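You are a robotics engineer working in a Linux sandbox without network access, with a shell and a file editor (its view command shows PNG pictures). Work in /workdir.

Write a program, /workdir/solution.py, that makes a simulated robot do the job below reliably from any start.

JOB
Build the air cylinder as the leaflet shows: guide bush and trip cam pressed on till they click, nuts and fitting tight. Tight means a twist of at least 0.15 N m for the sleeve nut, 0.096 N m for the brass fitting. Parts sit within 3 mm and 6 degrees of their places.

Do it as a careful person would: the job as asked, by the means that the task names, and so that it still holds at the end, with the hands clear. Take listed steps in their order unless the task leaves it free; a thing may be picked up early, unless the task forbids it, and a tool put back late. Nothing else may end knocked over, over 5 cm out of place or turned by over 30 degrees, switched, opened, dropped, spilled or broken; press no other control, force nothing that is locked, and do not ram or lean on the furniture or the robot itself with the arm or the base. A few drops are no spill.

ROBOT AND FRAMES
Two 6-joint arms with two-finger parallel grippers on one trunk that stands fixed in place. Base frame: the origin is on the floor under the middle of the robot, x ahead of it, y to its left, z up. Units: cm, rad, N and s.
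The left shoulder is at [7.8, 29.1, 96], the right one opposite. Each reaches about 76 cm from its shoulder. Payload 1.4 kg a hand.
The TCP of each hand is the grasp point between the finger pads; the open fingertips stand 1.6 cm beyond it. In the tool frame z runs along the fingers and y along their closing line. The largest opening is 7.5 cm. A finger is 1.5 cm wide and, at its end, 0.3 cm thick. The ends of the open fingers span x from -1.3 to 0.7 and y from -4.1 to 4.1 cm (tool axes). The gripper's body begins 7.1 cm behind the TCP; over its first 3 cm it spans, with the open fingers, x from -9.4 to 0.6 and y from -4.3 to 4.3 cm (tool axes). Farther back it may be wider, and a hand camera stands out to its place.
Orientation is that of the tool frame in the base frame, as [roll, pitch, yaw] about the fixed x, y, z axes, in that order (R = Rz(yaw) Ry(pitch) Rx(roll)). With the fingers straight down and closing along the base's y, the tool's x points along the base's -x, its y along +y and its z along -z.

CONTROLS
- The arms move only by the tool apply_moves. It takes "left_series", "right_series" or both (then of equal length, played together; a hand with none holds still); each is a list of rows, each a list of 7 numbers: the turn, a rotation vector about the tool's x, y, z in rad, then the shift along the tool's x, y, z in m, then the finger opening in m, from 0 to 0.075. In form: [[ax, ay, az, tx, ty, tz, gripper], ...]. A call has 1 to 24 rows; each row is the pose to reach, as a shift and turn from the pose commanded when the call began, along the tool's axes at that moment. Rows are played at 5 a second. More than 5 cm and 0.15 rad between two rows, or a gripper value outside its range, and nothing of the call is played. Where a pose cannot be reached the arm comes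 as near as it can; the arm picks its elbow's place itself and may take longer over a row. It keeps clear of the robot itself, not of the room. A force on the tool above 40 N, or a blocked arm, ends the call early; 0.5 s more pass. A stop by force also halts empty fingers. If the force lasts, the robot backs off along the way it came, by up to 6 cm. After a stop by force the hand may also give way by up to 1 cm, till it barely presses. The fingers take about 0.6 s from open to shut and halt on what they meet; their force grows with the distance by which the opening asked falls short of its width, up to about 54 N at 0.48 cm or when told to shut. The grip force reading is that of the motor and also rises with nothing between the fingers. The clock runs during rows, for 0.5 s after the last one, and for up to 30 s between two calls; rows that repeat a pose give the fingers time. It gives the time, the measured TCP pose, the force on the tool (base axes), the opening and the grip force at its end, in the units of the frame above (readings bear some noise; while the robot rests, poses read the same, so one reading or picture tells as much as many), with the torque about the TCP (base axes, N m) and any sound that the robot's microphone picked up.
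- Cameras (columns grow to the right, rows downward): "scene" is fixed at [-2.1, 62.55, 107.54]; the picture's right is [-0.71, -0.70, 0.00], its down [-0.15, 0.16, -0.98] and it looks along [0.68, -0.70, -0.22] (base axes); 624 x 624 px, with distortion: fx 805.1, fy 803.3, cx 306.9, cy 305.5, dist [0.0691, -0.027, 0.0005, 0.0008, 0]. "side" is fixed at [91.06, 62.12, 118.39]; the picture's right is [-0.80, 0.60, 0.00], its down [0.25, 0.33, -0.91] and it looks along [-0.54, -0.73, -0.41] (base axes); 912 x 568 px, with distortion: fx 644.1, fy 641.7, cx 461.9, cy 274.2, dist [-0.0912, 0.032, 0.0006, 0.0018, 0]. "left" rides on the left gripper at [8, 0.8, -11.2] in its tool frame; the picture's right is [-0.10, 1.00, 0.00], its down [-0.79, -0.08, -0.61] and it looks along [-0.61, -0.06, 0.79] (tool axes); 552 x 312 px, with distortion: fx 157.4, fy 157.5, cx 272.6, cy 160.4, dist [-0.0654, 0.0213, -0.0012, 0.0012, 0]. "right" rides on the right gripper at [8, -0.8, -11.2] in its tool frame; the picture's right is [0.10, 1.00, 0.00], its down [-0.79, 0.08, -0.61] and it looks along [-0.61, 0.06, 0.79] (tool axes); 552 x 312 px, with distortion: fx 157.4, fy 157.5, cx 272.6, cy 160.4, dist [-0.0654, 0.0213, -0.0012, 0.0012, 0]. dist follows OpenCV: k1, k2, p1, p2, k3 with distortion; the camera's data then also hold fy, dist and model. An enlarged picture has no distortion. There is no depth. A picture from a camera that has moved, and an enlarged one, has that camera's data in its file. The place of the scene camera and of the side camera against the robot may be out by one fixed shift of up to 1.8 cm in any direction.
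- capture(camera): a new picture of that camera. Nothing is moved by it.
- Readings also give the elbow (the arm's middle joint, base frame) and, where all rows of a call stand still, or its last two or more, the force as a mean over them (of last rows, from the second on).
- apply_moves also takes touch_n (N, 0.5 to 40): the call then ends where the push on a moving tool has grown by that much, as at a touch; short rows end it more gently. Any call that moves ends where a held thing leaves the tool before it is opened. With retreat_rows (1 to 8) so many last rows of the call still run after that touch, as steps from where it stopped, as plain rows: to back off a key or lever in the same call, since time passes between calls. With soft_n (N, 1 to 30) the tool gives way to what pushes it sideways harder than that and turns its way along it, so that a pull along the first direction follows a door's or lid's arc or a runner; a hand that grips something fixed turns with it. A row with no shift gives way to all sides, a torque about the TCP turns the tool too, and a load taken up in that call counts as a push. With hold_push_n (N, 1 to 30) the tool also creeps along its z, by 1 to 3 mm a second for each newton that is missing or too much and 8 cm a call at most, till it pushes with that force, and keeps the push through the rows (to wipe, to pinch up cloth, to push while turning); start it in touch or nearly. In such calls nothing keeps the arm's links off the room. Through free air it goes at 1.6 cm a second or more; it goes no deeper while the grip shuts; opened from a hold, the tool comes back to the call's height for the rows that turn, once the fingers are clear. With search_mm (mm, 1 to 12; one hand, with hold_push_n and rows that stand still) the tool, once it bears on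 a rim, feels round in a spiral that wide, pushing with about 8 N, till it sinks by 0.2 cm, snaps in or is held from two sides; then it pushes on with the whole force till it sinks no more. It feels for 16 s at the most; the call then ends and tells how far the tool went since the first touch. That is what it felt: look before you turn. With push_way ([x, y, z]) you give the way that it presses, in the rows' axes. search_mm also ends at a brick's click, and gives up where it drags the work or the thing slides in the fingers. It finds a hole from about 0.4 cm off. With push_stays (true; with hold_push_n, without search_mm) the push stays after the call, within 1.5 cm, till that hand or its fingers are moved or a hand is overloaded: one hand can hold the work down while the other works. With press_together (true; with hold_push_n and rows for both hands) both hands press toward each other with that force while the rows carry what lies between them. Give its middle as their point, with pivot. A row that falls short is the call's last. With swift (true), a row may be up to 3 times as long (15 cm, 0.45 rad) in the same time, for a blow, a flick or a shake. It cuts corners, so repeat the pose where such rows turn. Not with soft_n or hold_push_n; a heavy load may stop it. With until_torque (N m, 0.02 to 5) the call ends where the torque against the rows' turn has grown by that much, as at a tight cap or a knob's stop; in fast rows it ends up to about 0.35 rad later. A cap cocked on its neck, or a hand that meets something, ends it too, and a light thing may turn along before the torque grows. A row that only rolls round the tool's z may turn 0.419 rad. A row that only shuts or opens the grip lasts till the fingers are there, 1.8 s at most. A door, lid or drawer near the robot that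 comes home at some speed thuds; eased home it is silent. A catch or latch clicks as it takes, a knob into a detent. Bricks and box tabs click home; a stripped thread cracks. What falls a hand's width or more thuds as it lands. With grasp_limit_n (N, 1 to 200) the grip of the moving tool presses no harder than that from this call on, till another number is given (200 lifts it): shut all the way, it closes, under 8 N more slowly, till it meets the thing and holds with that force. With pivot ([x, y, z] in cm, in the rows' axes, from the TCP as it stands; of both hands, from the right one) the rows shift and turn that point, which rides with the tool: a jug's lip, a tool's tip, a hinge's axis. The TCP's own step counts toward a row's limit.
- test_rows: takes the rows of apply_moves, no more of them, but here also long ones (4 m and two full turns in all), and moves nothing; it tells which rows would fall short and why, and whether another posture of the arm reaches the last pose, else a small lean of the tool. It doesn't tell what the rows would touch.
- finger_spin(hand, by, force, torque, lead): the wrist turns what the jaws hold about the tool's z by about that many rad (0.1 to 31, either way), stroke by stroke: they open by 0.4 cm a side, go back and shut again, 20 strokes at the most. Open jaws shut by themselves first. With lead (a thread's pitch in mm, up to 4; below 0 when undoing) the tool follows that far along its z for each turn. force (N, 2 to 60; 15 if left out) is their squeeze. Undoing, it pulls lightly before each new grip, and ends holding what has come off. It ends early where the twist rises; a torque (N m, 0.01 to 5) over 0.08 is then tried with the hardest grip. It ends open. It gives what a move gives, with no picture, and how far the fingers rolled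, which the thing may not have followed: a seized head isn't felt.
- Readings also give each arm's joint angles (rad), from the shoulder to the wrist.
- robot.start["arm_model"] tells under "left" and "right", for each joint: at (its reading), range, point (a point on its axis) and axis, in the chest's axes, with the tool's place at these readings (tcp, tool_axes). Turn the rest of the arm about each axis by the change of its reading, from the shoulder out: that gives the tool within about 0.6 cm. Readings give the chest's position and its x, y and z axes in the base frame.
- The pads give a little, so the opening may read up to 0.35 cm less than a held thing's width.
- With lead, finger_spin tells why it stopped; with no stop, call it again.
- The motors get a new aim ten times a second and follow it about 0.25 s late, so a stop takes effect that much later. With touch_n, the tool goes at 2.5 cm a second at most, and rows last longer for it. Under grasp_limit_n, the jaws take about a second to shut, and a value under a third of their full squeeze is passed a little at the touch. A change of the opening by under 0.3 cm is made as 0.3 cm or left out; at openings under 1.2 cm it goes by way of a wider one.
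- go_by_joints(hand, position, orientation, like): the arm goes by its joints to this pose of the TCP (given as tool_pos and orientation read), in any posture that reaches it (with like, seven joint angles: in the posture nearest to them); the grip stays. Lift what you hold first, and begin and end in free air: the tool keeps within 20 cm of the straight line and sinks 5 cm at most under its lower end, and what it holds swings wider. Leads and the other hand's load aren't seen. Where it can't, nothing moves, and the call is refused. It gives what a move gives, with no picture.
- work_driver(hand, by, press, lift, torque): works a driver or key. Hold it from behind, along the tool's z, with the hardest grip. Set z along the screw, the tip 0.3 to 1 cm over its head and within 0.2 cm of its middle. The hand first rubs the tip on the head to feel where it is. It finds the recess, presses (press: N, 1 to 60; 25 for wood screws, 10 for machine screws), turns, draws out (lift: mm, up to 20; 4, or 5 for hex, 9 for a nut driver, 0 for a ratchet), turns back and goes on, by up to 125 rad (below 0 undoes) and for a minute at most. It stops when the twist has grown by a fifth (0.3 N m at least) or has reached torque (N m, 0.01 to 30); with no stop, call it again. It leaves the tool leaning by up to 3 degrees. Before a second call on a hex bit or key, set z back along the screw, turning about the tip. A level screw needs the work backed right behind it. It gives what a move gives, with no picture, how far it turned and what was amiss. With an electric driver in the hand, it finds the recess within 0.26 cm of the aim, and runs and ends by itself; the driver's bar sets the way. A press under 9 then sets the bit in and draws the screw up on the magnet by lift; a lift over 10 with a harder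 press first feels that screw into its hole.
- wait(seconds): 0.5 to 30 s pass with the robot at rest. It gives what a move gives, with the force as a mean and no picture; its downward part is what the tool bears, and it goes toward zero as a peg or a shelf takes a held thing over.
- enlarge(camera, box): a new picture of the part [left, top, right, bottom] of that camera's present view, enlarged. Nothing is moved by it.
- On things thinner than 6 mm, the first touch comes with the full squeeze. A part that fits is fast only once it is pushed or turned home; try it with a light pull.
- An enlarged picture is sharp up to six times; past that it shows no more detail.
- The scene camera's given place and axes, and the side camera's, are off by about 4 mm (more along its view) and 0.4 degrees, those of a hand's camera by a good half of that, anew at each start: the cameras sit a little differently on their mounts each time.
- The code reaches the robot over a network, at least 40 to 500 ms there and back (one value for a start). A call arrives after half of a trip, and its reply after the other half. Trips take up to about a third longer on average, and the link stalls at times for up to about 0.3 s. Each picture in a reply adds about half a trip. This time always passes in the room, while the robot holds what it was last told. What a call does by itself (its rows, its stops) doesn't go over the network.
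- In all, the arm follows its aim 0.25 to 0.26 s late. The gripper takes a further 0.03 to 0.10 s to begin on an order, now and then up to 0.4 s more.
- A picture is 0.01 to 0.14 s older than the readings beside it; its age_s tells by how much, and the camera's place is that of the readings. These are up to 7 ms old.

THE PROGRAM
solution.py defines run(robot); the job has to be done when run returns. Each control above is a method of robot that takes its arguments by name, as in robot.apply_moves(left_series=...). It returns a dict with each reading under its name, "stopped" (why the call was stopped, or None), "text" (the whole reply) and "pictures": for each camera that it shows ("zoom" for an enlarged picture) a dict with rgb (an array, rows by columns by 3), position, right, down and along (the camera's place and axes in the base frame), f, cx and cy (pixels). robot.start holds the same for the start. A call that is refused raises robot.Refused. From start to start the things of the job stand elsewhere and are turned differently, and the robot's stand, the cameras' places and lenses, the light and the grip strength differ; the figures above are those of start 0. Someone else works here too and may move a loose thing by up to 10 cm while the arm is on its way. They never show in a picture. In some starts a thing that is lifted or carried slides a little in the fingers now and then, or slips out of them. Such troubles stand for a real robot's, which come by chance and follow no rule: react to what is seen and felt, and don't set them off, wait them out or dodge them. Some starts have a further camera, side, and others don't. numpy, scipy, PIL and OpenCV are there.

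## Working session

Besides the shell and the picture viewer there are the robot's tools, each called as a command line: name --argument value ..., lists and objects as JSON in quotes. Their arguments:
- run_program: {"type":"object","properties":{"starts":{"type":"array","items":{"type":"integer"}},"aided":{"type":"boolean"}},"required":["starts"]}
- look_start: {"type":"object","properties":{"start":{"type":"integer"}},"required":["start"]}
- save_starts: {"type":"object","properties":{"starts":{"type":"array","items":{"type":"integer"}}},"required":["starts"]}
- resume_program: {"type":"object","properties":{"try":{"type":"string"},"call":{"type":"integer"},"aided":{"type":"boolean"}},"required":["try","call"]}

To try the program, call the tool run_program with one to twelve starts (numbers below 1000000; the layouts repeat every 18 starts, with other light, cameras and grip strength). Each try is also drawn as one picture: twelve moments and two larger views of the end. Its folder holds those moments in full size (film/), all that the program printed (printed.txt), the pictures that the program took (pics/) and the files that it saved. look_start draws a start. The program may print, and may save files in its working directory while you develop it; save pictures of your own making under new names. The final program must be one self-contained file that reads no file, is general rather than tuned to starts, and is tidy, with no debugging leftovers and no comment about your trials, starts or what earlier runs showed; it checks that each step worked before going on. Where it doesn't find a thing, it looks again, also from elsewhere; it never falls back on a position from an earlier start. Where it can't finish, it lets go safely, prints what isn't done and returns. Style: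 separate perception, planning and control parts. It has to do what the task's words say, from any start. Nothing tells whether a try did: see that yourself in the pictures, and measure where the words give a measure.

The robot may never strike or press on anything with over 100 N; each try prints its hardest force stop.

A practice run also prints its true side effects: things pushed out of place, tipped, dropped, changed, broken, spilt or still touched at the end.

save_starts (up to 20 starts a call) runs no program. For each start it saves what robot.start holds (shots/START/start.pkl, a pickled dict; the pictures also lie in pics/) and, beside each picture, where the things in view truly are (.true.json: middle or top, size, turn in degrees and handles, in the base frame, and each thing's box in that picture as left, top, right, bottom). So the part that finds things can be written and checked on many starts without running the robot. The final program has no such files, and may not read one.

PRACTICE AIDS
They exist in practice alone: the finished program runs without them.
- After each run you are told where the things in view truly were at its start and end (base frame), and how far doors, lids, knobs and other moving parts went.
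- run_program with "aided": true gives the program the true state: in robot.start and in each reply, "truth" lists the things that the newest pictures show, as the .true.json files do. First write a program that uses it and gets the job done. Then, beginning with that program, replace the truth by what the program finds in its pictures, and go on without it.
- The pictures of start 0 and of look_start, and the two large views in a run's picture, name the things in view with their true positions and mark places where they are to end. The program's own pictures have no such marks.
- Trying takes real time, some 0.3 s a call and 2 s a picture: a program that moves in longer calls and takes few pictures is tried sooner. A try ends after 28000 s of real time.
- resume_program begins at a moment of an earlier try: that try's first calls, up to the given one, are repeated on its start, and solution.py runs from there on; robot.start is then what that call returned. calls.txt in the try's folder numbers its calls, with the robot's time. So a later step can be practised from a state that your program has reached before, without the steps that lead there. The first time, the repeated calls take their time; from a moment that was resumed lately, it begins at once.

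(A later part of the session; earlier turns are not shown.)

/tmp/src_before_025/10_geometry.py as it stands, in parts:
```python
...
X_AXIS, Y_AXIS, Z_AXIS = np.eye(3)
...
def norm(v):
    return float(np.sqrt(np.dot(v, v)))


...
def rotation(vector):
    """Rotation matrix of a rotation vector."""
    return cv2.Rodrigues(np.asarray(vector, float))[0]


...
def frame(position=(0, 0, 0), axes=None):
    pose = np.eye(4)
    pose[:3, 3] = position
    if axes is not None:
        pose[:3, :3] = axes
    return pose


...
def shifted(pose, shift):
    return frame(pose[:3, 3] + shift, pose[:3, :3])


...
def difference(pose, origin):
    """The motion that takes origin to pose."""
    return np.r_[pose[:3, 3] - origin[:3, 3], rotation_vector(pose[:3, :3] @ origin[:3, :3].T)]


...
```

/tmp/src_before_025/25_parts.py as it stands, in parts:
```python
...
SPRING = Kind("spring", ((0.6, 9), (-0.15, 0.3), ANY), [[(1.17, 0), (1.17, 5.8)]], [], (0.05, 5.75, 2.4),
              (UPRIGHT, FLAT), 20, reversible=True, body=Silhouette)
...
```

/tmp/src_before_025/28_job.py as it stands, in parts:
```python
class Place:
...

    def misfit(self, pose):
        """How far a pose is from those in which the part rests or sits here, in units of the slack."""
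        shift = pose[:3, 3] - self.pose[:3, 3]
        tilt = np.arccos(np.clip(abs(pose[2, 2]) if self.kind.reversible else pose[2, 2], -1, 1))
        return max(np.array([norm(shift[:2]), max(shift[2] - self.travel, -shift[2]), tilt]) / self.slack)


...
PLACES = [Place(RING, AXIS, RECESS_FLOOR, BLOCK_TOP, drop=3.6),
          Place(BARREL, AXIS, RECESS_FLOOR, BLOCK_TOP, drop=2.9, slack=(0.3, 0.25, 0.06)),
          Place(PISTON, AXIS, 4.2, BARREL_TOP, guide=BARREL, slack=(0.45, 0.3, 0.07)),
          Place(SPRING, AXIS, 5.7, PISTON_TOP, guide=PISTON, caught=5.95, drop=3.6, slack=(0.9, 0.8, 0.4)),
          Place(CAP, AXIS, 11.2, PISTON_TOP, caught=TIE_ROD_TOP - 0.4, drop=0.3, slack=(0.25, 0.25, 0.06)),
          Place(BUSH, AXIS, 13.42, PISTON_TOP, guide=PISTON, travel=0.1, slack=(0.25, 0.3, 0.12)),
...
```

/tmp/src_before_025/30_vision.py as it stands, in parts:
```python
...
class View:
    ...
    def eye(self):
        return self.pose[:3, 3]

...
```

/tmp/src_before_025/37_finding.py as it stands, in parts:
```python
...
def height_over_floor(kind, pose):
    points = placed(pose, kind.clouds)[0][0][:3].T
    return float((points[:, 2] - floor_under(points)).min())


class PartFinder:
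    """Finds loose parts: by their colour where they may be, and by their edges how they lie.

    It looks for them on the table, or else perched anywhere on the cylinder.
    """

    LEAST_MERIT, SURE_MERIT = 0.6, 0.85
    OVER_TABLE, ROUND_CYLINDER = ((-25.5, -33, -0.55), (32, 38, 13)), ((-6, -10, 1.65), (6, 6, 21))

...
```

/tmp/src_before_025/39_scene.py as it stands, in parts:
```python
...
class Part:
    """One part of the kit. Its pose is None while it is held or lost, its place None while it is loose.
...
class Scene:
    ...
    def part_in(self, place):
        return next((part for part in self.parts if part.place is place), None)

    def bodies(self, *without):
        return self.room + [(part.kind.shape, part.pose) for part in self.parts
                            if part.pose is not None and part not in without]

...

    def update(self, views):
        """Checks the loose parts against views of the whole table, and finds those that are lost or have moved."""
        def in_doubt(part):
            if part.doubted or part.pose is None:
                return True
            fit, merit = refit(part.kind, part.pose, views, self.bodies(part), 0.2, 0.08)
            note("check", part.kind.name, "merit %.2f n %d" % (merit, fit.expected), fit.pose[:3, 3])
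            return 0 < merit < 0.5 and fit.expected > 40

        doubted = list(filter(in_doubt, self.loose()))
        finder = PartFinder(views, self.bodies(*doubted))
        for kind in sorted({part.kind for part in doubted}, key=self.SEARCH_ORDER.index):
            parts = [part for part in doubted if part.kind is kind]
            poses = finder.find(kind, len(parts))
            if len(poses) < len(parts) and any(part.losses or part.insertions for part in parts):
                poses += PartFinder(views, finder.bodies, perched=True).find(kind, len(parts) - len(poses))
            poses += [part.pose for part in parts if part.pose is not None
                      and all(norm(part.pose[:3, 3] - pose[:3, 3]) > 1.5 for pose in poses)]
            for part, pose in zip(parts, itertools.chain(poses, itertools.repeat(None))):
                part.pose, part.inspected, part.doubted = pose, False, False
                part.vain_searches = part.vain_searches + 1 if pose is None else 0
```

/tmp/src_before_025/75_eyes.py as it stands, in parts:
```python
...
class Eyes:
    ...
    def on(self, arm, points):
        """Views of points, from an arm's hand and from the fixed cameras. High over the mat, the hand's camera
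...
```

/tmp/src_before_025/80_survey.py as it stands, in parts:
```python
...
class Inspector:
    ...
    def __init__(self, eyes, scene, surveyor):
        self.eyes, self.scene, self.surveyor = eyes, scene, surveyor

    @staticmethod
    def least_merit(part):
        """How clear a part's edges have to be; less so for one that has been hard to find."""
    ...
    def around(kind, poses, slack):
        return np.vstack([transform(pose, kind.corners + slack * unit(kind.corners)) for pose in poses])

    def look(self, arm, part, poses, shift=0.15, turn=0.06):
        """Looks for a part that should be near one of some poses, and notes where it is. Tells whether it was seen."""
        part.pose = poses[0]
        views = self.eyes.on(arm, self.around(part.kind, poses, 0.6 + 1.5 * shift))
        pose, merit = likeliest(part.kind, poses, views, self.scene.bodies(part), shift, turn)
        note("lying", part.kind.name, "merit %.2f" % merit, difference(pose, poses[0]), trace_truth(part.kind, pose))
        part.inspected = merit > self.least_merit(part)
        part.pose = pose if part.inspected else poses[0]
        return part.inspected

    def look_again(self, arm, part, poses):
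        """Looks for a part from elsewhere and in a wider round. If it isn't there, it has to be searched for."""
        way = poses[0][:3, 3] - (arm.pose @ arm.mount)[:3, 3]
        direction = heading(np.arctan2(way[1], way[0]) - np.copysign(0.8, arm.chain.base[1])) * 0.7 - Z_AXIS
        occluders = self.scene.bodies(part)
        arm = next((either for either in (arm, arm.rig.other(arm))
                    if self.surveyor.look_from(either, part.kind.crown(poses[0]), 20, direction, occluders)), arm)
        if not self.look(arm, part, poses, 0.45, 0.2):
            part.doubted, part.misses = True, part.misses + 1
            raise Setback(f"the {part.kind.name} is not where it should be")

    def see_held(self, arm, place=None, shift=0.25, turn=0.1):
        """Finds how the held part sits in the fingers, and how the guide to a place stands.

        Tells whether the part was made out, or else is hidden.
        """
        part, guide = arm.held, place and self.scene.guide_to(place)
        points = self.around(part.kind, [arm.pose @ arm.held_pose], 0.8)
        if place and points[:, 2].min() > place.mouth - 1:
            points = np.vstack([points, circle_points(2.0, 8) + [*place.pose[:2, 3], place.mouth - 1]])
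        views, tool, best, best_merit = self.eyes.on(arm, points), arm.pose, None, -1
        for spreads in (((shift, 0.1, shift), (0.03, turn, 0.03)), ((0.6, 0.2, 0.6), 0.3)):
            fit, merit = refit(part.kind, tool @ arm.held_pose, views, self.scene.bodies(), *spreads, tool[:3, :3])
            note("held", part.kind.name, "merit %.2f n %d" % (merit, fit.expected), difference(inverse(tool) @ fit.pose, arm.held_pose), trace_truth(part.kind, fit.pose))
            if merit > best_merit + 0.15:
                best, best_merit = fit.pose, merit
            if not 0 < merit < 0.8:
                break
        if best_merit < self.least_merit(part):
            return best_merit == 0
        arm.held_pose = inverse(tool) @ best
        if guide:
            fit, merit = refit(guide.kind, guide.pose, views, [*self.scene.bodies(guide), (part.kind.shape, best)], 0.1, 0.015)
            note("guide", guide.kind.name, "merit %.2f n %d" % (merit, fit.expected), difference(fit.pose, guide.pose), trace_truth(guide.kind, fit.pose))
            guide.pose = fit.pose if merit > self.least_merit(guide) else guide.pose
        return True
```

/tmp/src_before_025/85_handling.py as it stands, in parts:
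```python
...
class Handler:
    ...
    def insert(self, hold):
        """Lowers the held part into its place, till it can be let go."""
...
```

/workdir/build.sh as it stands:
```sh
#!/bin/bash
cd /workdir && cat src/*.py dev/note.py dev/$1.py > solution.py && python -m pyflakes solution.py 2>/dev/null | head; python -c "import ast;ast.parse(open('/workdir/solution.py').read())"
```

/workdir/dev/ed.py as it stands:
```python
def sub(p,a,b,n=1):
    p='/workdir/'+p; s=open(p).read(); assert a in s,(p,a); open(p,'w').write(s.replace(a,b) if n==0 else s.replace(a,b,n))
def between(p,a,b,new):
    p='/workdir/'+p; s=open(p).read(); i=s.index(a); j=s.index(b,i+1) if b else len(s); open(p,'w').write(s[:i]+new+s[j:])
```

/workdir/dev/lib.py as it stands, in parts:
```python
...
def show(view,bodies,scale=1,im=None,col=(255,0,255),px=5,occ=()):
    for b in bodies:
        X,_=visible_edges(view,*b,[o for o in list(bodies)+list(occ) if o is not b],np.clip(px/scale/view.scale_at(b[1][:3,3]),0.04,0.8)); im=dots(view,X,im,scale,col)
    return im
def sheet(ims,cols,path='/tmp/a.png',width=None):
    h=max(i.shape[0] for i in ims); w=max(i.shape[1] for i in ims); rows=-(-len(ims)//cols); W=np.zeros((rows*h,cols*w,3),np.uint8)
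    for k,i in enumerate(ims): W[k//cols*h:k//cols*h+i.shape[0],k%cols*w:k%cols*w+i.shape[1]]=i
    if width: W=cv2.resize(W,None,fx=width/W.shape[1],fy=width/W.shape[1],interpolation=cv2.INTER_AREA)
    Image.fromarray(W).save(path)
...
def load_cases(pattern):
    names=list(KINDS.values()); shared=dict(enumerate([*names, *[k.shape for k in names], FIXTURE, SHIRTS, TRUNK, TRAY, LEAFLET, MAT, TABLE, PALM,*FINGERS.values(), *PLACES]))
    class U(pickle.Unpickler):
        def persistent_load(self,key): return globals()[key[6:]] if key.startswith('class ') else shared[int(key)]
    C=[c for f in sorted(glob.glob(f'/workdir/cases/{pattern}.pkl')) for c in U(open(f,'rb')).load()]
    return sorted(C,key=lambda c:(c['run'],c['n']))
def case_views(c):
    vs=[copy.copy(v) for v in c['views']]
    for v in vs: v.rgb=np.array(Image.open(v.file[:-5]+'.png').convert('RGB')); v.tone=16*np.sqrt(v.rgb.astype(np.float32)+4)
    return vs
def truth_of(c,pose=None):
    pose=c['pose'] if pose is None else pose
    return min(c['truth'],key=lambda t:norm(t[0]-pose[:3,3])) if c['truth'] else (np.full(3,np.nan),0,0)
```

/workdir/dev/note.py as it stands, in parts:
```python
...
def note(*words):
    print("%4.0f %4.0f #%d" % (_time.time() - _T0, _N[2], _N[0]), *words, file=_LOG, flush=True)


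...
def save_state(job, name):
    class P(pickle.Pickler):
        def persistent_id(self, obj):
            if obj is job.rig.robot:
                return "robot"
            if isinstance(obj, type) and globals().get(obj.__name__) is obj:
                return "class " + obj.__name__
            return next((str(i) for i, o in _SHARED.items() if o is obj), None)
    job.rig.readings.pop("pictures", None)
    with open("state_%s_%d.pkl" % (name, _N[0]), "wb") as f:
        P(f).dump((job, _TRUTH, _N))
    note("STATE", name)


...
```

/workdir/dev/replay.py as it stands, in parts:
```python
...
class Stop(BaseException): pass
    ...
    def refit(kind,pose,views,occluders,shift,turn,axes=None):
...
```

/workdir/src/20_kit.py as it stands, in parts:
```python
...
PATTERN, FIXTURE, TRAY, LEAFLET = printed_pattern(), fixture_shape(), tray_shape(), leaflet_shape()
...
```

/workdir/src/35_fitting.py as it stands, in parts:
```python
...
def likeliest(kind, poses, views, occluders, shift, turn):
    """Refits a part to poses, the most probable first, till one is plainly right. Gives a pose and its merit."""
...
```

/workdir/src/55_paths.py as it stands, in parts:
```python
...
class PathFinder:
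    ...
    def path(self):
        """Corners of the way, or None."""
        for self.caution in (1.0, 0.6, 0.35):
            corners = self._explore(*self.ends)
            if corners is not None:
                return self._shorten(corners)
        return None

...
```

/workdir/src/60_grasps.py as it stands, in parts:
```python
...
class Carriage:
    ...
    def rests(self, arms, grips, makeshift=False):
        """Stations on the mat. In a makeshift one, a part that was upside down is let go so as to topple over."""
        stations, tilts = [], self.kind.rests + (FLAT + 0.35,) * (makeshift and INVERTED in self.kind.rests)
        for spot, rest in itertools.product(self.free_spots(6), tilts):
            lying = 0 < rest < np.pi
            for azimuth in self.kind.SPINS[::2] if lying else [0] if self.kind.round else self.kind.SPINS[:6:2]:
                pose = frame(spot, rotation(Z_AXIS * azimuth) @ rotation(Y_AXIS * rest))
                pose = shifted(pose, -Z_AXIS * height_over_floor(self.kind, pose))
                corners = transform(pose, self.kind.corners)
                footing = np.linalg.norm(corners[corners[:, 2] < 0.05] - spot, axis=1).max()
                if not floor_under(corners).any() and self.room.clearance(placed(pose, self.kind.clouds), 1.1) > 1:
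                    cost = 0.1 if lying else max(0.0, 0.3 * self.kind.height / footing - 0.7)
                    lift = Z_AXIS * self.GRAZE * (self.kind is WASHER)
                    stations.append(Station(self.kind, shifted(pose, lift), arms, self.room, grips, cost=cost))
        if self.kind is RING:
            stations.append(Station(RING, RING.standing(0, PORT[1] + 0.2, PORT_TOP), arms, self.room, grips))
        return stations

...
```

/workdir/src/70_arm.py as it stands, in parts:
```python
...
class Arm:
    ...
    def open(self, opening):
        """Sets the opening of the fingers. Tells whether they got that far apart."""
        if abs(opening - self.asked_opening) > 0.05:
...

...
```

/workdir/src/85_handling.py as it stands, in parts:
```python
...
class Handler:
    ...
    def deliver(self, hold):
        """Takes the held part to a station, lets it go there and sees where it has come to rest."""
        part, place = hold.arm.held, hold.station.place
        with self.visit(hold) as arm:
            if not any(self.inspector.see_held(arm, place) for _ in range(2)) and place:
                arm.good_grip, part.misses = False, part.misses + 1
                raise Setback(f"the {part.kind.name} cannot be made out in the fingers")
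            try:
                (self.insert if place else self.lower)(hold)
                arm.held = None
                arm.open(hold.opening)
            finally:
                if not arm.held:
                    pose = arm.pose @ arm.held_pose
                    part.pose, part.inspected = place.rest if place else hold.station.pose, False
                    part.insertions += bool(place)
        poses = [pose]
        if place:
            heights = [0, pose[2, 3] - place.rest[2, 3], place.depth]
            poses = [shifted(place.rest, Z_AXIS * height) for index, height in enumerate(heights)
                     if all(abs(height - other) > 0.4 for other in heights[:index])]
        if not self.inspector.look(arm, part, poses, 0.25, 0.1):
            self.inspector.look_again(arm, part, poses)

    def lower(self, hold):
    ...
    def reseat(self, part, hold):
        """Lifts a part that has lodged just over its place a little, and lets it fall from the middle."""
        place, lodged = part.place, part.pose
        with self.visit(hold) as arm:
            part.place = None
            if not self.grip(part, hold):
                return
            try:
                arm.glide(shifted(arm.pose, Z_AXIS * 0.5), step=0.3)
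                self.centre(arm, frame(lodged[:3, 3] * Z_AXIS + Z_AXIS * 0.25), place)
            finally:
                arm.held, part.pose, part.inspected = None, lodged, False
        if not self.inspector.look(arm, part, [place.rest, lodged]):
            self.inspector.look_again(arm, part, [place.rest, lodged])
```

```bash
cd /workdir && cat dev/replay.py; cat dev/reeval.py; ls cases | sed 's/_[0-9]*.pkl//' | sort -u | tr '\n' ' '; ls runs/024_start49 | tr '\n' ' '
```

```text
"""Replays steps of a run with its own code and stores every refit as a case: replay.py RUN:step,step ..."""
import sys, os, glob, pickle, json, copy, tempfile, traceback, time
import numpy as np
from PIL import Image
class Stop(BaseException): pass
def replay(arg):
    run,step=arg; d=f'/workdir/runs/{run}'; out=f'/workdir/cases/{run}_{step}.pkl'
    if os.path.exists(out): return
    os.chdir(tempfile.mkdtemp()); import types; M=types.ModuleType('sol'); G=M.__dict__; exec(compile(open(d+'/solution.py').read(),'sol','exec'),G)
    R={}; f=open(d+'/replies.pkl','rb')
    while True:
        try: r=pickle.load(f); R[r[0]]=r
        except EOFError: break
    fs=sorted((f for f in glob.glob(d+'/pics/*.json') if not os.path.basename(f).startswith('000') and 'true' not in f),key=lambda f:int(os.path.basename(f).split('_')[0]))
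    P=dict(zip([n for n in R if R[n][1] in('capture','enlarge')],fs))
    def pic(f):
        p=json.load(open(f)); p['rgb']=np.array(Image.open(f[:-5]+'.png').convert('RGB')); p['file']=f; return p
    class Robot:
        class Refused(Exception): pass
        def __getattr__(s,name):
            def call(**a):
                n=G['_N'][0]+1
                if n not in R or R[n][1]!=name: raise Stop(f'diverged at {n} {name}')
                r=dict(R[n][3])
                if n in P: r['pictures']={a['camera'] if name=='capture' else 'zoom':pic(P[n])}
                return r
            return call
    robot=Robot(); robot.start={'pictures':{c:pic(f'{d}/pics/000_{c}.json') for c in('left','right','scene','side')}} if os.path.exists(d+'/pics/000_left.json') else {}
    class U(pickle.Unpickler):
        def persistent_load(s,key): return robot if key=='robot' else G[key[6:]] if key.startswith('class ') else G['_SHARED'][int(key)]
    job,truth,n=U(open(glob.glob(f'{d}/state_{step}_*.pkl')[0],'rb')).load(); G['_TRUTH'].update(truth); G['_N'][:]=n
    init=G['View'].__init__
    def vinit(s,camera,picture,*a,**k): init(s,camera,picture,*a,**k); s.file=picture.get('file')
    G['View'].__init__=vinit; G['trace_fit']=G['trace_survey']=lambda *a:None
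    cases=[]; plain=G['refit']; on=G['Eyes'].on; last={}
    def eyes_on(s,arm,points): last['arm']=arm; return on(s,arm,points)
    G['Eyes'].on=eyes_on
    def refit(kind,pose,views,occluders,shift,turn,axes=None):
        fit,merit=plain(kind,pose,views,occluders,shift,turn,axes); fr=sys._getframe(1); who=fr.f_code.co_name; arm=last.get('arm')
        if who!='in_doubt':
            vs=[copy.copy(v) for v in views]
            for v in vs: v.rgb=v.tone=None
            T=G['_TRUTH']; tr=[(np.array(t['centre'])-T['origin'],t.get('tilt'),t.get('yaw')) for t in T.get('now',[]) if G['_NAMES'].get(t['name']) is kind]
            cases.append(dict(run=run,n=G['_N'][0],who='held' if axes is not None else 'guide' if who=='see_held' else 'lying',kind=kind,pose=pose,views=vs,occluders=list(occluders),shift=shift,turn=turn,axes=axes,
              fit=fit.pose,merit=merit,expected=fit.expected,truth=tr,tool=arm.pose,opening=arm.opening,side=arm.side,mount=arm.mount))
        return fit,merit
    G['refit']=refit
    find_pose=G['Eyes'].find_pose
    def eyes_find(s,views,information,doubt,**bodies):
        vs=[copy.copy(v) for v in views]; guess=views[0].pose
        fit=find_pose(s,views,information,doubt,**bodies); arm=sys._getframe(1).f_locals.get('arm')
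        for v in vs: v.rgb=v.tone=None
        if arm: cases.append(dict(run=run,n=G['_N'][0],who='hand',views=vs,pose=guess,information=information,doubt=doubt,bodies=bodies,fit=fit.pose,cov=fit.covariance,share=fit.share,found=fit.found,
              expected=fit.expected,angles=arm.angles,mount=arm.mount,side=arm.side,held=arm.held.kind if arm.held else None,opening=arm.opening,truth=[]))
        return fit
    G['Eyes'].find_pose=eyes_find
    def no_survey(*a): raise Stop('survey')
    if not os.environ.get('SURVEYS'): G['Surveyor'].survey=no_survey
    t0=time.time()
    try: job.carry_out(job.steps()[step][1]); end='done'
    except Stop as e: end=str(e)
    except Exception: end=traceback.format_exc()[-300:]
    class Pk(pickle.Pickler):
        def persistent_id(s,obj):
            if isinstance(obj,type) and G.get(obj.__name__) is obj: return 'class '+obj.__name__
            return next((str(i) for i,o in G['_SHARED'].items() if o is obj),None) if isinstance(obj,(G['Shape'],G['Kind'])) else None
    with open(out,'wb') as f: Pk(f).dump(cases)
    print(run,step,len(cases),'%.0fs'%(time.time()-t0),end,flush=True)
if __name__=='__main__':
    jobs=[]
    for a in sys.argv[1:]:
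        pat,steps=a.split(':')
        for d in sorted(glob.glob('/workdir/runs/'+pat)):
            jobs+=[(os.path.basename(d),int(s)) for s in steps.split(',') if glob.glob(f'{d}/state_{s}_*.pkl')]
    import multiprocessing as mp
    with mp.Pool(2,maxtasksperchild=1) as p: p.map(replay,jobs,1)
"""Re-localises the hands with readings taken from the pictures; stores corrected cases. reeval.py RUN..."""
exec(open('/workdir/dev/lib.py').read())
def one(run):
    C=load_cases(run+'_*'); job=load_job(glob.glob(f'/workdir/runs/{run}/state_1_*.pkl')[0])[0]; A={a.side:a for a in job.rig.arms}
    job0=load_job(glob.glob(f'/workdir/runs/{run}/state_0_*.pkl')[0])[0]; nominal={a.side:a.mount for a in job0.rig.arms}
    out=[]; tool={}; log=[]
    for c in C:
        if c['who']=='hand':
            arm=A[c['side']]; k=arm.kinematics; vs=case_views(c)
            reads=[camera_pose(json.load(open(v.file)))@inverse(nominal[c['side']]) for v in vs]; angles=arm.chain.angles(reads[-1]); wander=norm((reads[-1]-reads[0])[:3,3])
            pose=k.pose(angles); cam=pose@arm.mount; lever=np.eye(6); lever[:3,3:]=-cross_matrix(cam[:3,3]-pose[:3,3]); cov=lever@k.uncertainty(angles)@lever.T
            f=fit_camera(vs[1:] if wander>0.05 and len(vs)>1 else vs,cam,np.linalg.inv(cov),narrowing(0.3,0.07),**c['bodies'])
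            if f.share>0.42 and f.found>40:
                back=np.linalg.inv(lever); k.learn(angles,f.pose@inverse(arm.mount),back@f.covariance@back.T)
            tool[c['side']]=k.pose(angles); stale=arm.chain.pose(angles)@inverse(arm.chain.pose(c['angles']))
            log.append((c['n'],c['share'],f.share,norm((c['fit']-c['pose'])[:3,3]),norm((f.pose-cam)[:3,3]),wander))
        elif c['side'] in tool:
            T=tool[c['side']]; D=T@inverse(c['tool'])
            for v in c['views']:
                if v.camera==c['side']:
                    v.pose=T@c['mount']
                v.blockers=[(s,D@p if (s in FINGERS.values() or s is PALM) and norm((p-c['tool'])[:3,3])<5 else p) for s,p in v.blockers]
            if c['who']=='held': c['pose']=D@c['pose']; c['axes']=T[:3,:3]
            c['tool']=T; out.append(c)
    L=np.array(log); print(run,len(L),'share old/new p3',np.percentile(L[:,1:3],3,axis=0).round(2),'shift old',np.percentile(L[:,3],[50,90,97]).round(2),'new',np.percentile(L[:,4],[50,90,97,100]).round(2),'low',[(int(l[0]),round(l[2],2)) for l in L if l[2]<0.42],flush=True)
    names=list(KINDS.values()); shared=dict(enumerate([*names, *[k.shape for k in names], FIXTURE, SHIRTS, TRUNK, TRAY, LEAFLET, MAT, TABLE, PALM,*FINGERS.values(), *PLACES]))
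    class Pk(pickle.Pickler):
        def persistent_id(s,obj):
            if isinstance(obj,type) and globals().get(obj.__name__) is obj: return 'class '+obj.__name__
            return next((str(i) for i,o in shared.items() if o is obj),None) if isinstance(obj,(Shape,Kind)) else None
    with open(f'/workdir/cases/fresh_{run}.pkl','wb') as f: Pk(f).dump(out)
import multiprocessing as mp
with mp.Pool(2) as p: p.map(one,sys.argv[1:],1)
023_start0 023_start1 023_start11 023_start12 023_start13 023_start2 023_start4 023_start7 fresh_023_start0.pkl fresh_023_start11.pkl fresh_023_start12.pkl fresh_023_start2.pkl sight023_start1.pk sight023_start11.pk sight023_start12.pk sight023_start2.pk calls.txt film film.png fits log.txt pics printed.txt replies.pkl solution.py state_0_0.pkl state_10_683.pkl state_11_718.pkl state_12_859.pkl state_13_978.pkl state_14_1062.pkl state_15_1147.pkl state_16_1176.pkl state_17_1208.pkl state_18_1240.pkl state_19_1266.pkl state_1_54.pkl state_20_1287.pkl state_21_1308.pkl state_22_1330.pkl state_23_1352.pkl state_24_1409.pkl state_25_1557.pkl state_2_121.pkl state_3_290.pkl state_4_329.pkl state_5_437.pkl state_6_471.pkl state_7_560.pkl state_8_606.pkl state_9_644.pkl survey_284.pkl trace.txt 
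```

```bash
cd /workdir && export OMP_NUM_THREADS=1 OPENBLAS_NUM_THREADS=1; for r in 38 42 50 62; do echo == $r; grep -a "STEP\|SETBACK" runs/024_start$r/log.txt | tail -4 | cut -c1-120; done; grep -a "misfit sleeve\|lying sleeve" runs/024_start62/log.txt | cut -c1-200 | tail -12
```

```text
== 38
1611  718 #378 STEP 8 put in a washer
1687  771 #412 STEP 9 put in a washer
1759  821 #444 STEP 10 put in a washer
1834  866 #476 STEP 11 screw on a sleeve nut
== 42
7525 3152 #1993 SETBACK the brass fitting is not yet in its place
7923 3406 #2171 SETBACK the brass fitting is not yet in its place
8348 3674 #2345 SETBACK the brass fitting is not yet in its place
8748 3924 #2522 SETBACK the brass fitting is not yet in its place
== 50
   2    0 #0 STEP 0 look over the table
 425   54 #51 STEP 1 put in a buffer ring
 578  145 #98 STEP 2 put in a barrel
== 62
2658  846 #584 STEP 11 screw on a sleeve nut
3159 1084 #673 STEP 12 screw on a sleeve nut
3319 1186 #725 SETBACK the fingers met something on their way down
3362 1212 #733 SETBACK the fingers met something on their way down
3246 1137 #705 lying sleeve nut merit 0.42 [ 0.369  0.075 -0.47  -0.152 -0.015 -0.021] | at [ 2.75 -1.15 14.54] tilt 14.8 | true [ 2.2 -2.2 15.7] tilt 0
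3257 1146 #711 lying sleeve nut merit 0.67 [ 0.391  0.132 -0.797 -0.382  0.104  0.002] | at [ 2.78 -1.09 14.21] tilt 0.3 | true [ 2.2 -2.2 15.7] tilt 0
3269 1154 #717 lying sleeve nut merit 0.66 [ 0.221  0.391 -0.492  0.008  0.    -0.   ] | at [ 3.   -0.7  13.72] tilt 0.7 | true [ 2.2 -2.2 15.7] tilt 0
3269 1154 #717 misfit sleeve nut 6.14 
3307 1175 #722 lying sleeve nut merit 0.72 [ 0.018  0.032 -0.042  0.003 -0.006 -0.   ] | at [ 3.01 -0.67 13.68] tilt 0.8 | true [ 2.2 -2.2 15.7] tilt 0
3319 1186 #725 misfit sleeve nut 6.33 
3354 1204 #730 lying sleeve nut merit 0.71 [-0.013 -0.018  0.009 -0.008  0.008  0.   ] | at [ 3.   -0.69 13.69] tilt 0.5 | true [ 2.2 -2.2 15.7] tilt 0
3362 1212 #733 misfit sleeve nut 6.29 
3394 1231 #738 lying sleeve nut merit 0.39 [-0.331 -0.101 -0.031 -0.026 -0.082  0.   ] | at [ 2.67 -0.79 13.65] tilt 4.4 | true [ 2.2 -2.2 15.7] tilt 0
3409 1242 #745 lying sleeve nut merit 0.71 [-1.295  0.504 -1.315 -0.499 -0.204  0.003] | at [ 1.71 -0.18 12.37] tilt 30.4 | true [ 2.2  2.2 15.1] tilt 0
3422 1255 #751 lying sleeve nut merit 0.40 [ 0.221  0.087  0.048  0.018  0.101 -0.05 ] | at [ 1.93 -0.1  12.42] tilt 27.8 | true [ 2.2  2.2 15.1] tilt 0
3423 1258 #752 misfit sleeve nut 12.27 
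```

```bash
cd /workdir && export OMP_NUM_THREADS=1 OPENBLAS_NUM_THREADS=1; cat > /tmp/fix2.py <<'EOF'
import sys; sys.path.insert(0,'/workdir/dev')
from ed import *
sub('src/28_job.py','''    def misfit(self, pose):''','''    def is_near(self, pose):
        return norm((pose - self.rest)[:3, 3]) < 2.5

    def misfit(self, pose):''')
between('src/39_scene.py','    def update(self, views):','    def update(self, views):'[:0] or '        """Checks the loose parts','''    def locate(self, part, poses, views, shift, turn):
        """Fits a part to views, from near one of some poses. Gives its pose and the merit of that.

        A single view leaves the depth in doubt. So a part that seems to have just missed a place is also
        tried in it, and one that seems sunk into the floor is tried on it.
        """
        kind, others = part.kind, self.bodies(part)
        pose, merit = likeliest(kind, poses, views, others, shift, turn)
        for place in PLACES:
            if place.kind is kind and self.part_in(place) in (None, part) and place.is_near(pose) and place.misfit(pose) > 0.8:
                inside = [given for given in poses if place.misfit(given) < 0.8][:2] + [place.rest]
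                rival, rival_merit = likeliest(kind, inside, views, others, 0.08, 0.02)
                note("rival", "%.2f against %.2f" % (rival_merit, merit), "misfit %.2f against %.2f" % (place.misfit(rival), place.misfit(pose)))
                if rival_merit > merit - 0.12 and place.misfit(rival) < min(1, place.misfit(pose)):
                    pose, merit = rival, rival_merit
        if 0.08 < -height_over_floor(kind, pose) < 0.6:
            fit, raised_merit = refit(kind, on_floor(kind, pose), views, others, (0.25, 0.25, 0.01), 0.05)
            note("raised", "%.2f against %.2f" % (raised_merit, merit), height_over_floor(kind, pose), height_over_floor(kind, fit.pose))
            pose = fit.pose if raised_merit > merit - 0.12 else pose
        return on_floor(kind, pose) if 0 < -height_over_floor(kind, pose) < 0.6 else pose, merit

    def update(self, views):
''')
sub('src/37_finding.py','''class PartFinder:''','''def on_floor(kind, pose):
    return shifted(pose, -Z_AXIS * height_over_floor(kind, pose))


class PartFinder:''')
sub('src/60_grasps.py','''                pose = frame(spot, rotation(Z_AXIS * azimuth) @ rotation(Y_AXIS * rest))
                pose = shifted(pose, -Z_AXIS * height_over_floor(self.kind, pose))
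''','''                pose = on_floor(self.kind, frame(spot, rotation(Z_AXIS * azimuth) @ rotation(Y_AXIS * rest)))
''')
sub('src/80_survey.py','''        self.eyes, self.scene, self.surveyor = eyes, scene, surveyor

    @staticmethod
    def least_merit''','''        self.eyes, self.scene, self.surveyor, self.last_views = eyes, scene, surveyor, []

    @staticmethod
    def least_merit''')
sub('src/80_survey.py','''    def look(self, arm, part, poses, shift=0.15, turn=0.06):''','''    def look(self, arm, part, poses, shift=0.15, turn=0.06, earlier_views=()):''')
sub('src/80_survey.py','''        views = self.eyes.on(arm, self.around(part.kind, poses, 0.6 + 1.5 * shift))
        pose, merit = likeliest(part.kind, poses, views, self.scene.bodies(part), shift, turn)
''','''        self.last_views = self.eyes.on(arm, self.around(part.kind, poses, 0.6 + 1.5 * shift))
        pose, merit = self.scene.locate(part, poses, [*self.last_views, *earlier_views], shift, turn)
''')
sub('src/80_survey.py','''    def look_again(self, arm, part, poses):''','''    def look_again(self, arm, part, poses, earlier_views=()):''')
sub('src/80_survey.py','''        if not self.look(arm, part, poses, 0.45, 0.2):''','''        if not self.look(arm, part, poses, 0.45, 0.2, earlier_views):''')
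sub('src/80_survey.py','''    def see_held(self''','''    def see_landed(self, arm, part, poses, place):
        """Finds where a part that was let go has come to rest. If that seems just beside its place, a second view decides."""
        if not self.look(arm, part, poses, 0.25, 0.1):
            self.look_again(arm, part, poses)
        elif place and place.is_near(part.pose) and place.misfit(part.pose) > 1:
            self.look_again(arm, part, [part.pose, *poses], self.last_views)

    def see_held(self''')
sub('src/85_handling.py','''        if not self.inspector.look(arm, part, poses, 0.25, 0.1):
            self.inspector.look_again(arm, part, poses)
''','''        self.inspector.see_landed(arm, part, poses, place)
''')
sub('src/85_handling.py','''        if not self.inspector.look(arm, part, [place.rest, lodged]):
            self.inspector.look_again(arm, part, [place.rest, lodged])
''','''        self.inspector.see_landed(arm, part, [place.rest, lodged], place)
''')
sub('dev/note.py','''    job.rig.readings.pop("pictures", None)
''','''    job.rig.readings.pop("pictures", None)
    job.inspector.last_views = []
''')
EOF
python3 /tmp/fix2.py; sed -n '/def locate/,/Checks the loose/p' src/39_scene.py | tail -8; timeout 560 python3 dev/replay.py 024_start49:2 024_start62:12 024_start50:2 024_start38:11
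```

```text
        if 0.08 < -height_over_floor(kind, pose) < 0.6:
            fit, raised_merit = refit(kind, on_floor(kind, pose), views, others, (0.25, 0.25, 0.01), 0.05)
            note("raised", "%.2f against %.2f" % (raised_merit, merit), height_over_floor(kind, pose), height_over_floor(kind, fit.pose))
            pose = fit.pose if raised_merit > merit - 0.12 else pose
        return on_floor(kind, pose) if 0 < -height_over_floor(kind, pose) < 0.6 else pose, merit

    def update(self, views):
        """Checks the loose parts against views of the whole table, and finds those that are lost or have moved."""
Setback: the fingers met something on their way down.
Setback: the fingers met something on their way down.
Setback: the fingers did not close on the barrel.
024_start49 2 30 100s survey
Setback: the fingers met something on their way down.
Setback: the fingers met something on their way down.
Setback: no way is found to bring the sleeve nut to its place.
024_start62 12 34 168s survey
024_start38 11 9 54s diverged at 494 apply_moves
024_start50 2 16 323s done
```

```bash
cd /workdir && export OMP_NUM_THREADS=1 OPENBLAS_NUM_THREADS=1; cat > /tmp/loc.py <<'EOF'
exec(open('/workdir/dev/lib.py').read())
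class S(Scene):
    def __init__(s,occ): s.occ=occ; s.parts=[]
    def bodies(s,*w): return s.occ
    def part_in(s,place): return 1 if any(sh is place.kind.shape and place.misfit(p)<1.5 for sh,p in s.occ) else None
for pat in sys.argv[1:]:
    C=[c for c in load_cases(pat) if c['who']=='lying']
    for n,g in itertools.groupby(C,key=lambda c:c['n']):
        g=list(g); c=g[0]; t0=time.time()
        pose,merit=S(c['occluders']).locate(Part(c['kind']),[x['pose'] for x in g],case_views(c),c['shift'],c['turn'])
        old=max(g,key=lambda x:x['merit'])
        print(c['run'],n,c['kind'].name,[v.camera for v in c['views']],'old',old['fit'][:3,3].round(2),'%.2f'%old['merit'],'new',pose[:3,3].round(2),'%.2f'%merit,'tilt %.0f'%np.degrees(np.arccos(pose[2,2])),'true',truth_of(c)[:2],'%.1fs'%(time.time()-t0))
EOF
python3 /tmp/loc.py "024_start49_*" "024_start62_*" "024_start50_*" "024_start38_*" | cut -c1-230
```

```text
024_start49 128 barrel ['right', 'right', 'scene', 'side'] old [10.29  8.7   4.21] 0.87 new [10.29  8.7   4.21] 0.87 tilt 0 true (array([10.3,  8.7,  4.2]), 0) 1.2s
rival 1.05 against 0.80 misfit 0.56 against 2.11
024_start49 170 barrel ['right', 'right', 'right', 'scene', 'side'] old [ 0.02 -1.61  8.52] 0.80 new [-0.11 -0.12  7.41] 1.05 tilt 1 true (array([0. , 0. , 7.4]), 0) 3.1s
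rival 0.79 against 0.79 misfit 0.64 against 4.90
024_start49 176 barrel ['right', 'right', 'right', 'scene', 'side'] old [ 0.03 -1.47  8.42] 0.79 new [ 0.07 -0.09  7.24] 0.79 tilt 1 true (array([0.4, 0. , 7.6]), 5) 1.5s
rival 0.95 against 0.80 misfit 0.27 against 4.81
024_start49 182 barrel ['right', 'right', 'right', 'scene', 'side'] old [ 0.29 -1.41  8.48] 0.80 new [-0.01 -0.08  7.4 ] 0.95 tilt 1 true (array([0. , 0. , 7.4]), 0) 1.2s
rival 0.62 against 0.74 misfit 0.77 against 5.02
024_start49 188 barrel ['right', 'right', 'right', 'scene', 'side'] old [ 0.   -1.51  8.42] 0.74 new [ 0.1  -0.03  7.59] 0.62 tilt 2 true (array([0.5, 0. , 7.6]), 7) 2.0s
rival 0.95 against 0.78 misfit 0.42 against 5.81
024_start49 197 barrel ['right', 'right', 'right', 'scene', 'side'] old [ 0.28 -1.72  8.55] 0.78 new [-0.03 -0.12  7.4 ] 0.95 tilt 1 true (array([ 0. , -0.1,  7.4]), 0) 1.3s
rival 0.96 against 0.96 misfit 0.49 against 5.93
024_start49 203 barrel ['right', 'right', 'right', 'scene', 'side'] old [ 0.28 -1.76  8.56] 0.96 new [-0.04 -0.14  7.41] 0.96 tilt 1 true (array([ 0. , -0.1,  7.4]), 0) 0.2s
rival 0.93 against 0.82 misfit 0.33 against 6.79
024_start49 214 barrel ['right', 'right', 'right', 'scene', 'side'] old [ 0.27 -2.02  8.62] 0.82 new [-0.01 -0.1   7.42] 0.93 tilt 0 true (array([0. , 0. , 7.4]), 0) 1.4s
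rival 0.99 against 0.98 misfit 0.46 against 7.22
024_start49 225 barrel ['right', 'right', 'right', 'scene', 'side'] old [ 0.27 -2.15  8.64] 0.98 new [-0.11 -0.09  7.41] 0.99 tilt 1 true (array([0. , 0. , 7.4]), 0) 0.2s
024_start62 678 sleeve nut ['right', 'right', 'scene'] old [-11.22 -18.9    1.05] 0.82 new [-11.22 -18.9    1.09] 0.82 tilt 89 true (array([-11.2, -18.8,   1.1]), 90) 1.3s
024_start62 700 sleeve nut ['right', 'right', 'right', 'scene'] old [ 2.23 -2.04 15.31] 0.83 new [ 2.23 -2.04 15.31] 0.83 tilt 1 true (array([ 2.2, -2.2, 15.7]), 0) 1.5s
rival 0.93 against 0.37 misfit 0.06 against 2.87
024_start62 705 sleeve nut ['right', 'right', 'right', 'scene'] old [ 2.75 -1.15 14.54] 0.42 new [ 2.18 -2.19 15.67] 0.93 tilt 0 true (array([ 2.2, -2.2, 15.7]), 0) 1.4s
rival 0.88 against 0.67 misfit 0.05 against 4.17
024_start62 711 sleeve nut ['right', 'right', 'right', 'scene'] old [ 2.78 -1.09 14.21] 0.67 new [ 2.19 -2.19 15.66] 0.88 tilt 0 true (array([ 2.2, -2.2, 15.7]), 0) 1.9s
rival 0.94 against 0.63 misfit 0.06 against 4.37
024_start62 717 sleeve nut ['right', 'right', 'right', 'scene'] old [ 3.   -0.7  13.72] 0.66 new [ 2.18 -2.19 15.67] 0.94 tilt 0 true (array([ 2.2, -2.2, 15.7]), 0) 0.7s
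024_start62 722 sleeve nut ['right', 'right', 'right', 'scene'] old [ 3.01 -0.67 13.68] 0.72 new [ 3.01 -0.67 13.68] 0.72 tilt 1 true (array([ 2.2, -2.2, 15.7]), 0) 1.2s
024_start62 730 sleeve nut ['right', 'right', 'right', 'scene'] old [ 3.   -0.69 13.69] 0.71 new [ 3.   -0.69 13.69] 0.71 tilt 1 true (array([ 2.2, -2.2, 15.7]), 0) 1.2s
024_start62 738 sleeve nut ['right', 'right', 'right'] old [ 2.67 -0.79 13.65] 0.39 new [ 2.67 -0.79 13.65] 0.39 tilt 4 true (array([ 2.2, -2.2, 15.7]), 0) 0.7s
024_start62 745 sleeve nut ['right', 'right', 'right', 'scene'] old [ 1.71 -0.18 12.37] 0.71 new [ 1.71 -0.18 12.37] 0.71 tilt 30 true (array([ 2.2, -2.2, 15.7]), 0) 1.5s
024_start62 751 sleeve nut ['right', 'right', 'right'] old [ 1.93 -0.1  12.42] 0.40 new [ 1.93 -0.1  12.42] 0.40 tilt 28 true (array([ 2.2,  2.2, 15.1]), 0) 0.3s
024_start50 103 barrel ['right', 'right', 'scene'] old [-2.94 29.64  3.97] 0.98 new [-2.94 29.64  3.97] 0.98 tilt 157 true (array([-2.9, 29.6,  3.9]), 22) 0.1s
rival 1.13 against 1.16 misfit 0.52 against 1.08
024_start50 150 barrel ['right', 'right', 'right', 'scene'] old [ 0.02 -0.26  7.13] 1.16 new [-0.03 -0.03  7.27] 1.13 tilt 1 true (array([0. , 0. , 7.4]), 0) 0.1s
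024_start38 482 sleeve nut ['left', 'left', 'scene'] old [13.02  6.86  1.13] 0.85 new [13.02  6.86  1.13] 0.85 tilt 90 true (array([12.9,  6.9,  1.1]), 90) 1.1s
024_start38 488 sleeve nut ['left', 'left', 'scene'] old [13.73  6.78  1.24] 0.78 new [13.73  6.78  1.24] 0.78 tilt 91 true (array([12.9,  6.9,  1.1]), 90) 1.2s
024_start38 493 sleeve nut ['left', 'left', 'scene'] old [14.03  6.67  1.09] 0.64 new [14.03  6.67  1.09] 0.64 tilt 90 true (array([12.9,  6.9,  1.1]), 90) 1.4s
```

```bash
cd /workdir && export OMP_NUM_THREADS=1 OPENBLAS_NUM_THREADS=1; python3 - <<'EOF'
import sys; sys.path.insert(0,'/workdir/dev')
from ed import *
sub('src/28_job.py','[:3, 3]) < 2.5','[:3, 3]) < 3.0')
sub('src/39_scene.py','''        for place in PLACES:
            if place.kind is kind and self.part_in(place) in (None, part) and place.is_near(pose) and place.misfit(pose) > 0.8:
''','''        for place in (place for place in PLACES if place.kind is kind and self.part_in(place) in (None, part)):
            if place.is_near(pose) and place.misfit(pose) > 0.8 and kind is not SPRING:
''')
EOF
cat > /tmp/h38.py <<'EOF'
exec(open('/workdir/dev/lib.py').read())
C=[c for c in load_cases('024_start38_*') if c['who']=='hand']; ims=[]
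for c in C:
    vs=case_views(c); print(c['n'],c['side'],'doubt %.2f share %.2f found %d exp %d'%(c['doubt'],c['share'],c['found'],c['expected']),difference(c['fit'],c['pose']),len(vs))
    for v in vs[:2]:
        v.pose=c['fit']; v.blockers=list(v.blockers)+[(s,c['fit']@p) for s,p in c['bodies']['carried']]
        ims.append(show(v,[(PATTERN,np.eye(4)),(FIXTURE,np.eye(4)),*c['bodies']['landmarks']],scale=1.5,occ=c['bodies']['occluders']))
sheet(ims,2)
EOF
python3 /tmp/h38.py
```

```text
481 left doubt 0.15 share 0.56 found 132 exp 235 [-0.437  0.052  0.138  0.002 -0.005 -0.001] 2
487 left doubt 0.15 share 0.38 found 88 exp 230 [ 0.003  0.013 -0.058  0.001  0.001 -0.001] 2
492 left doubt 0.16 share 0.34 found 84 exp 250 [ 0.042 -0.001 -0.015 -0.001  0.001  0.   ] 2
```

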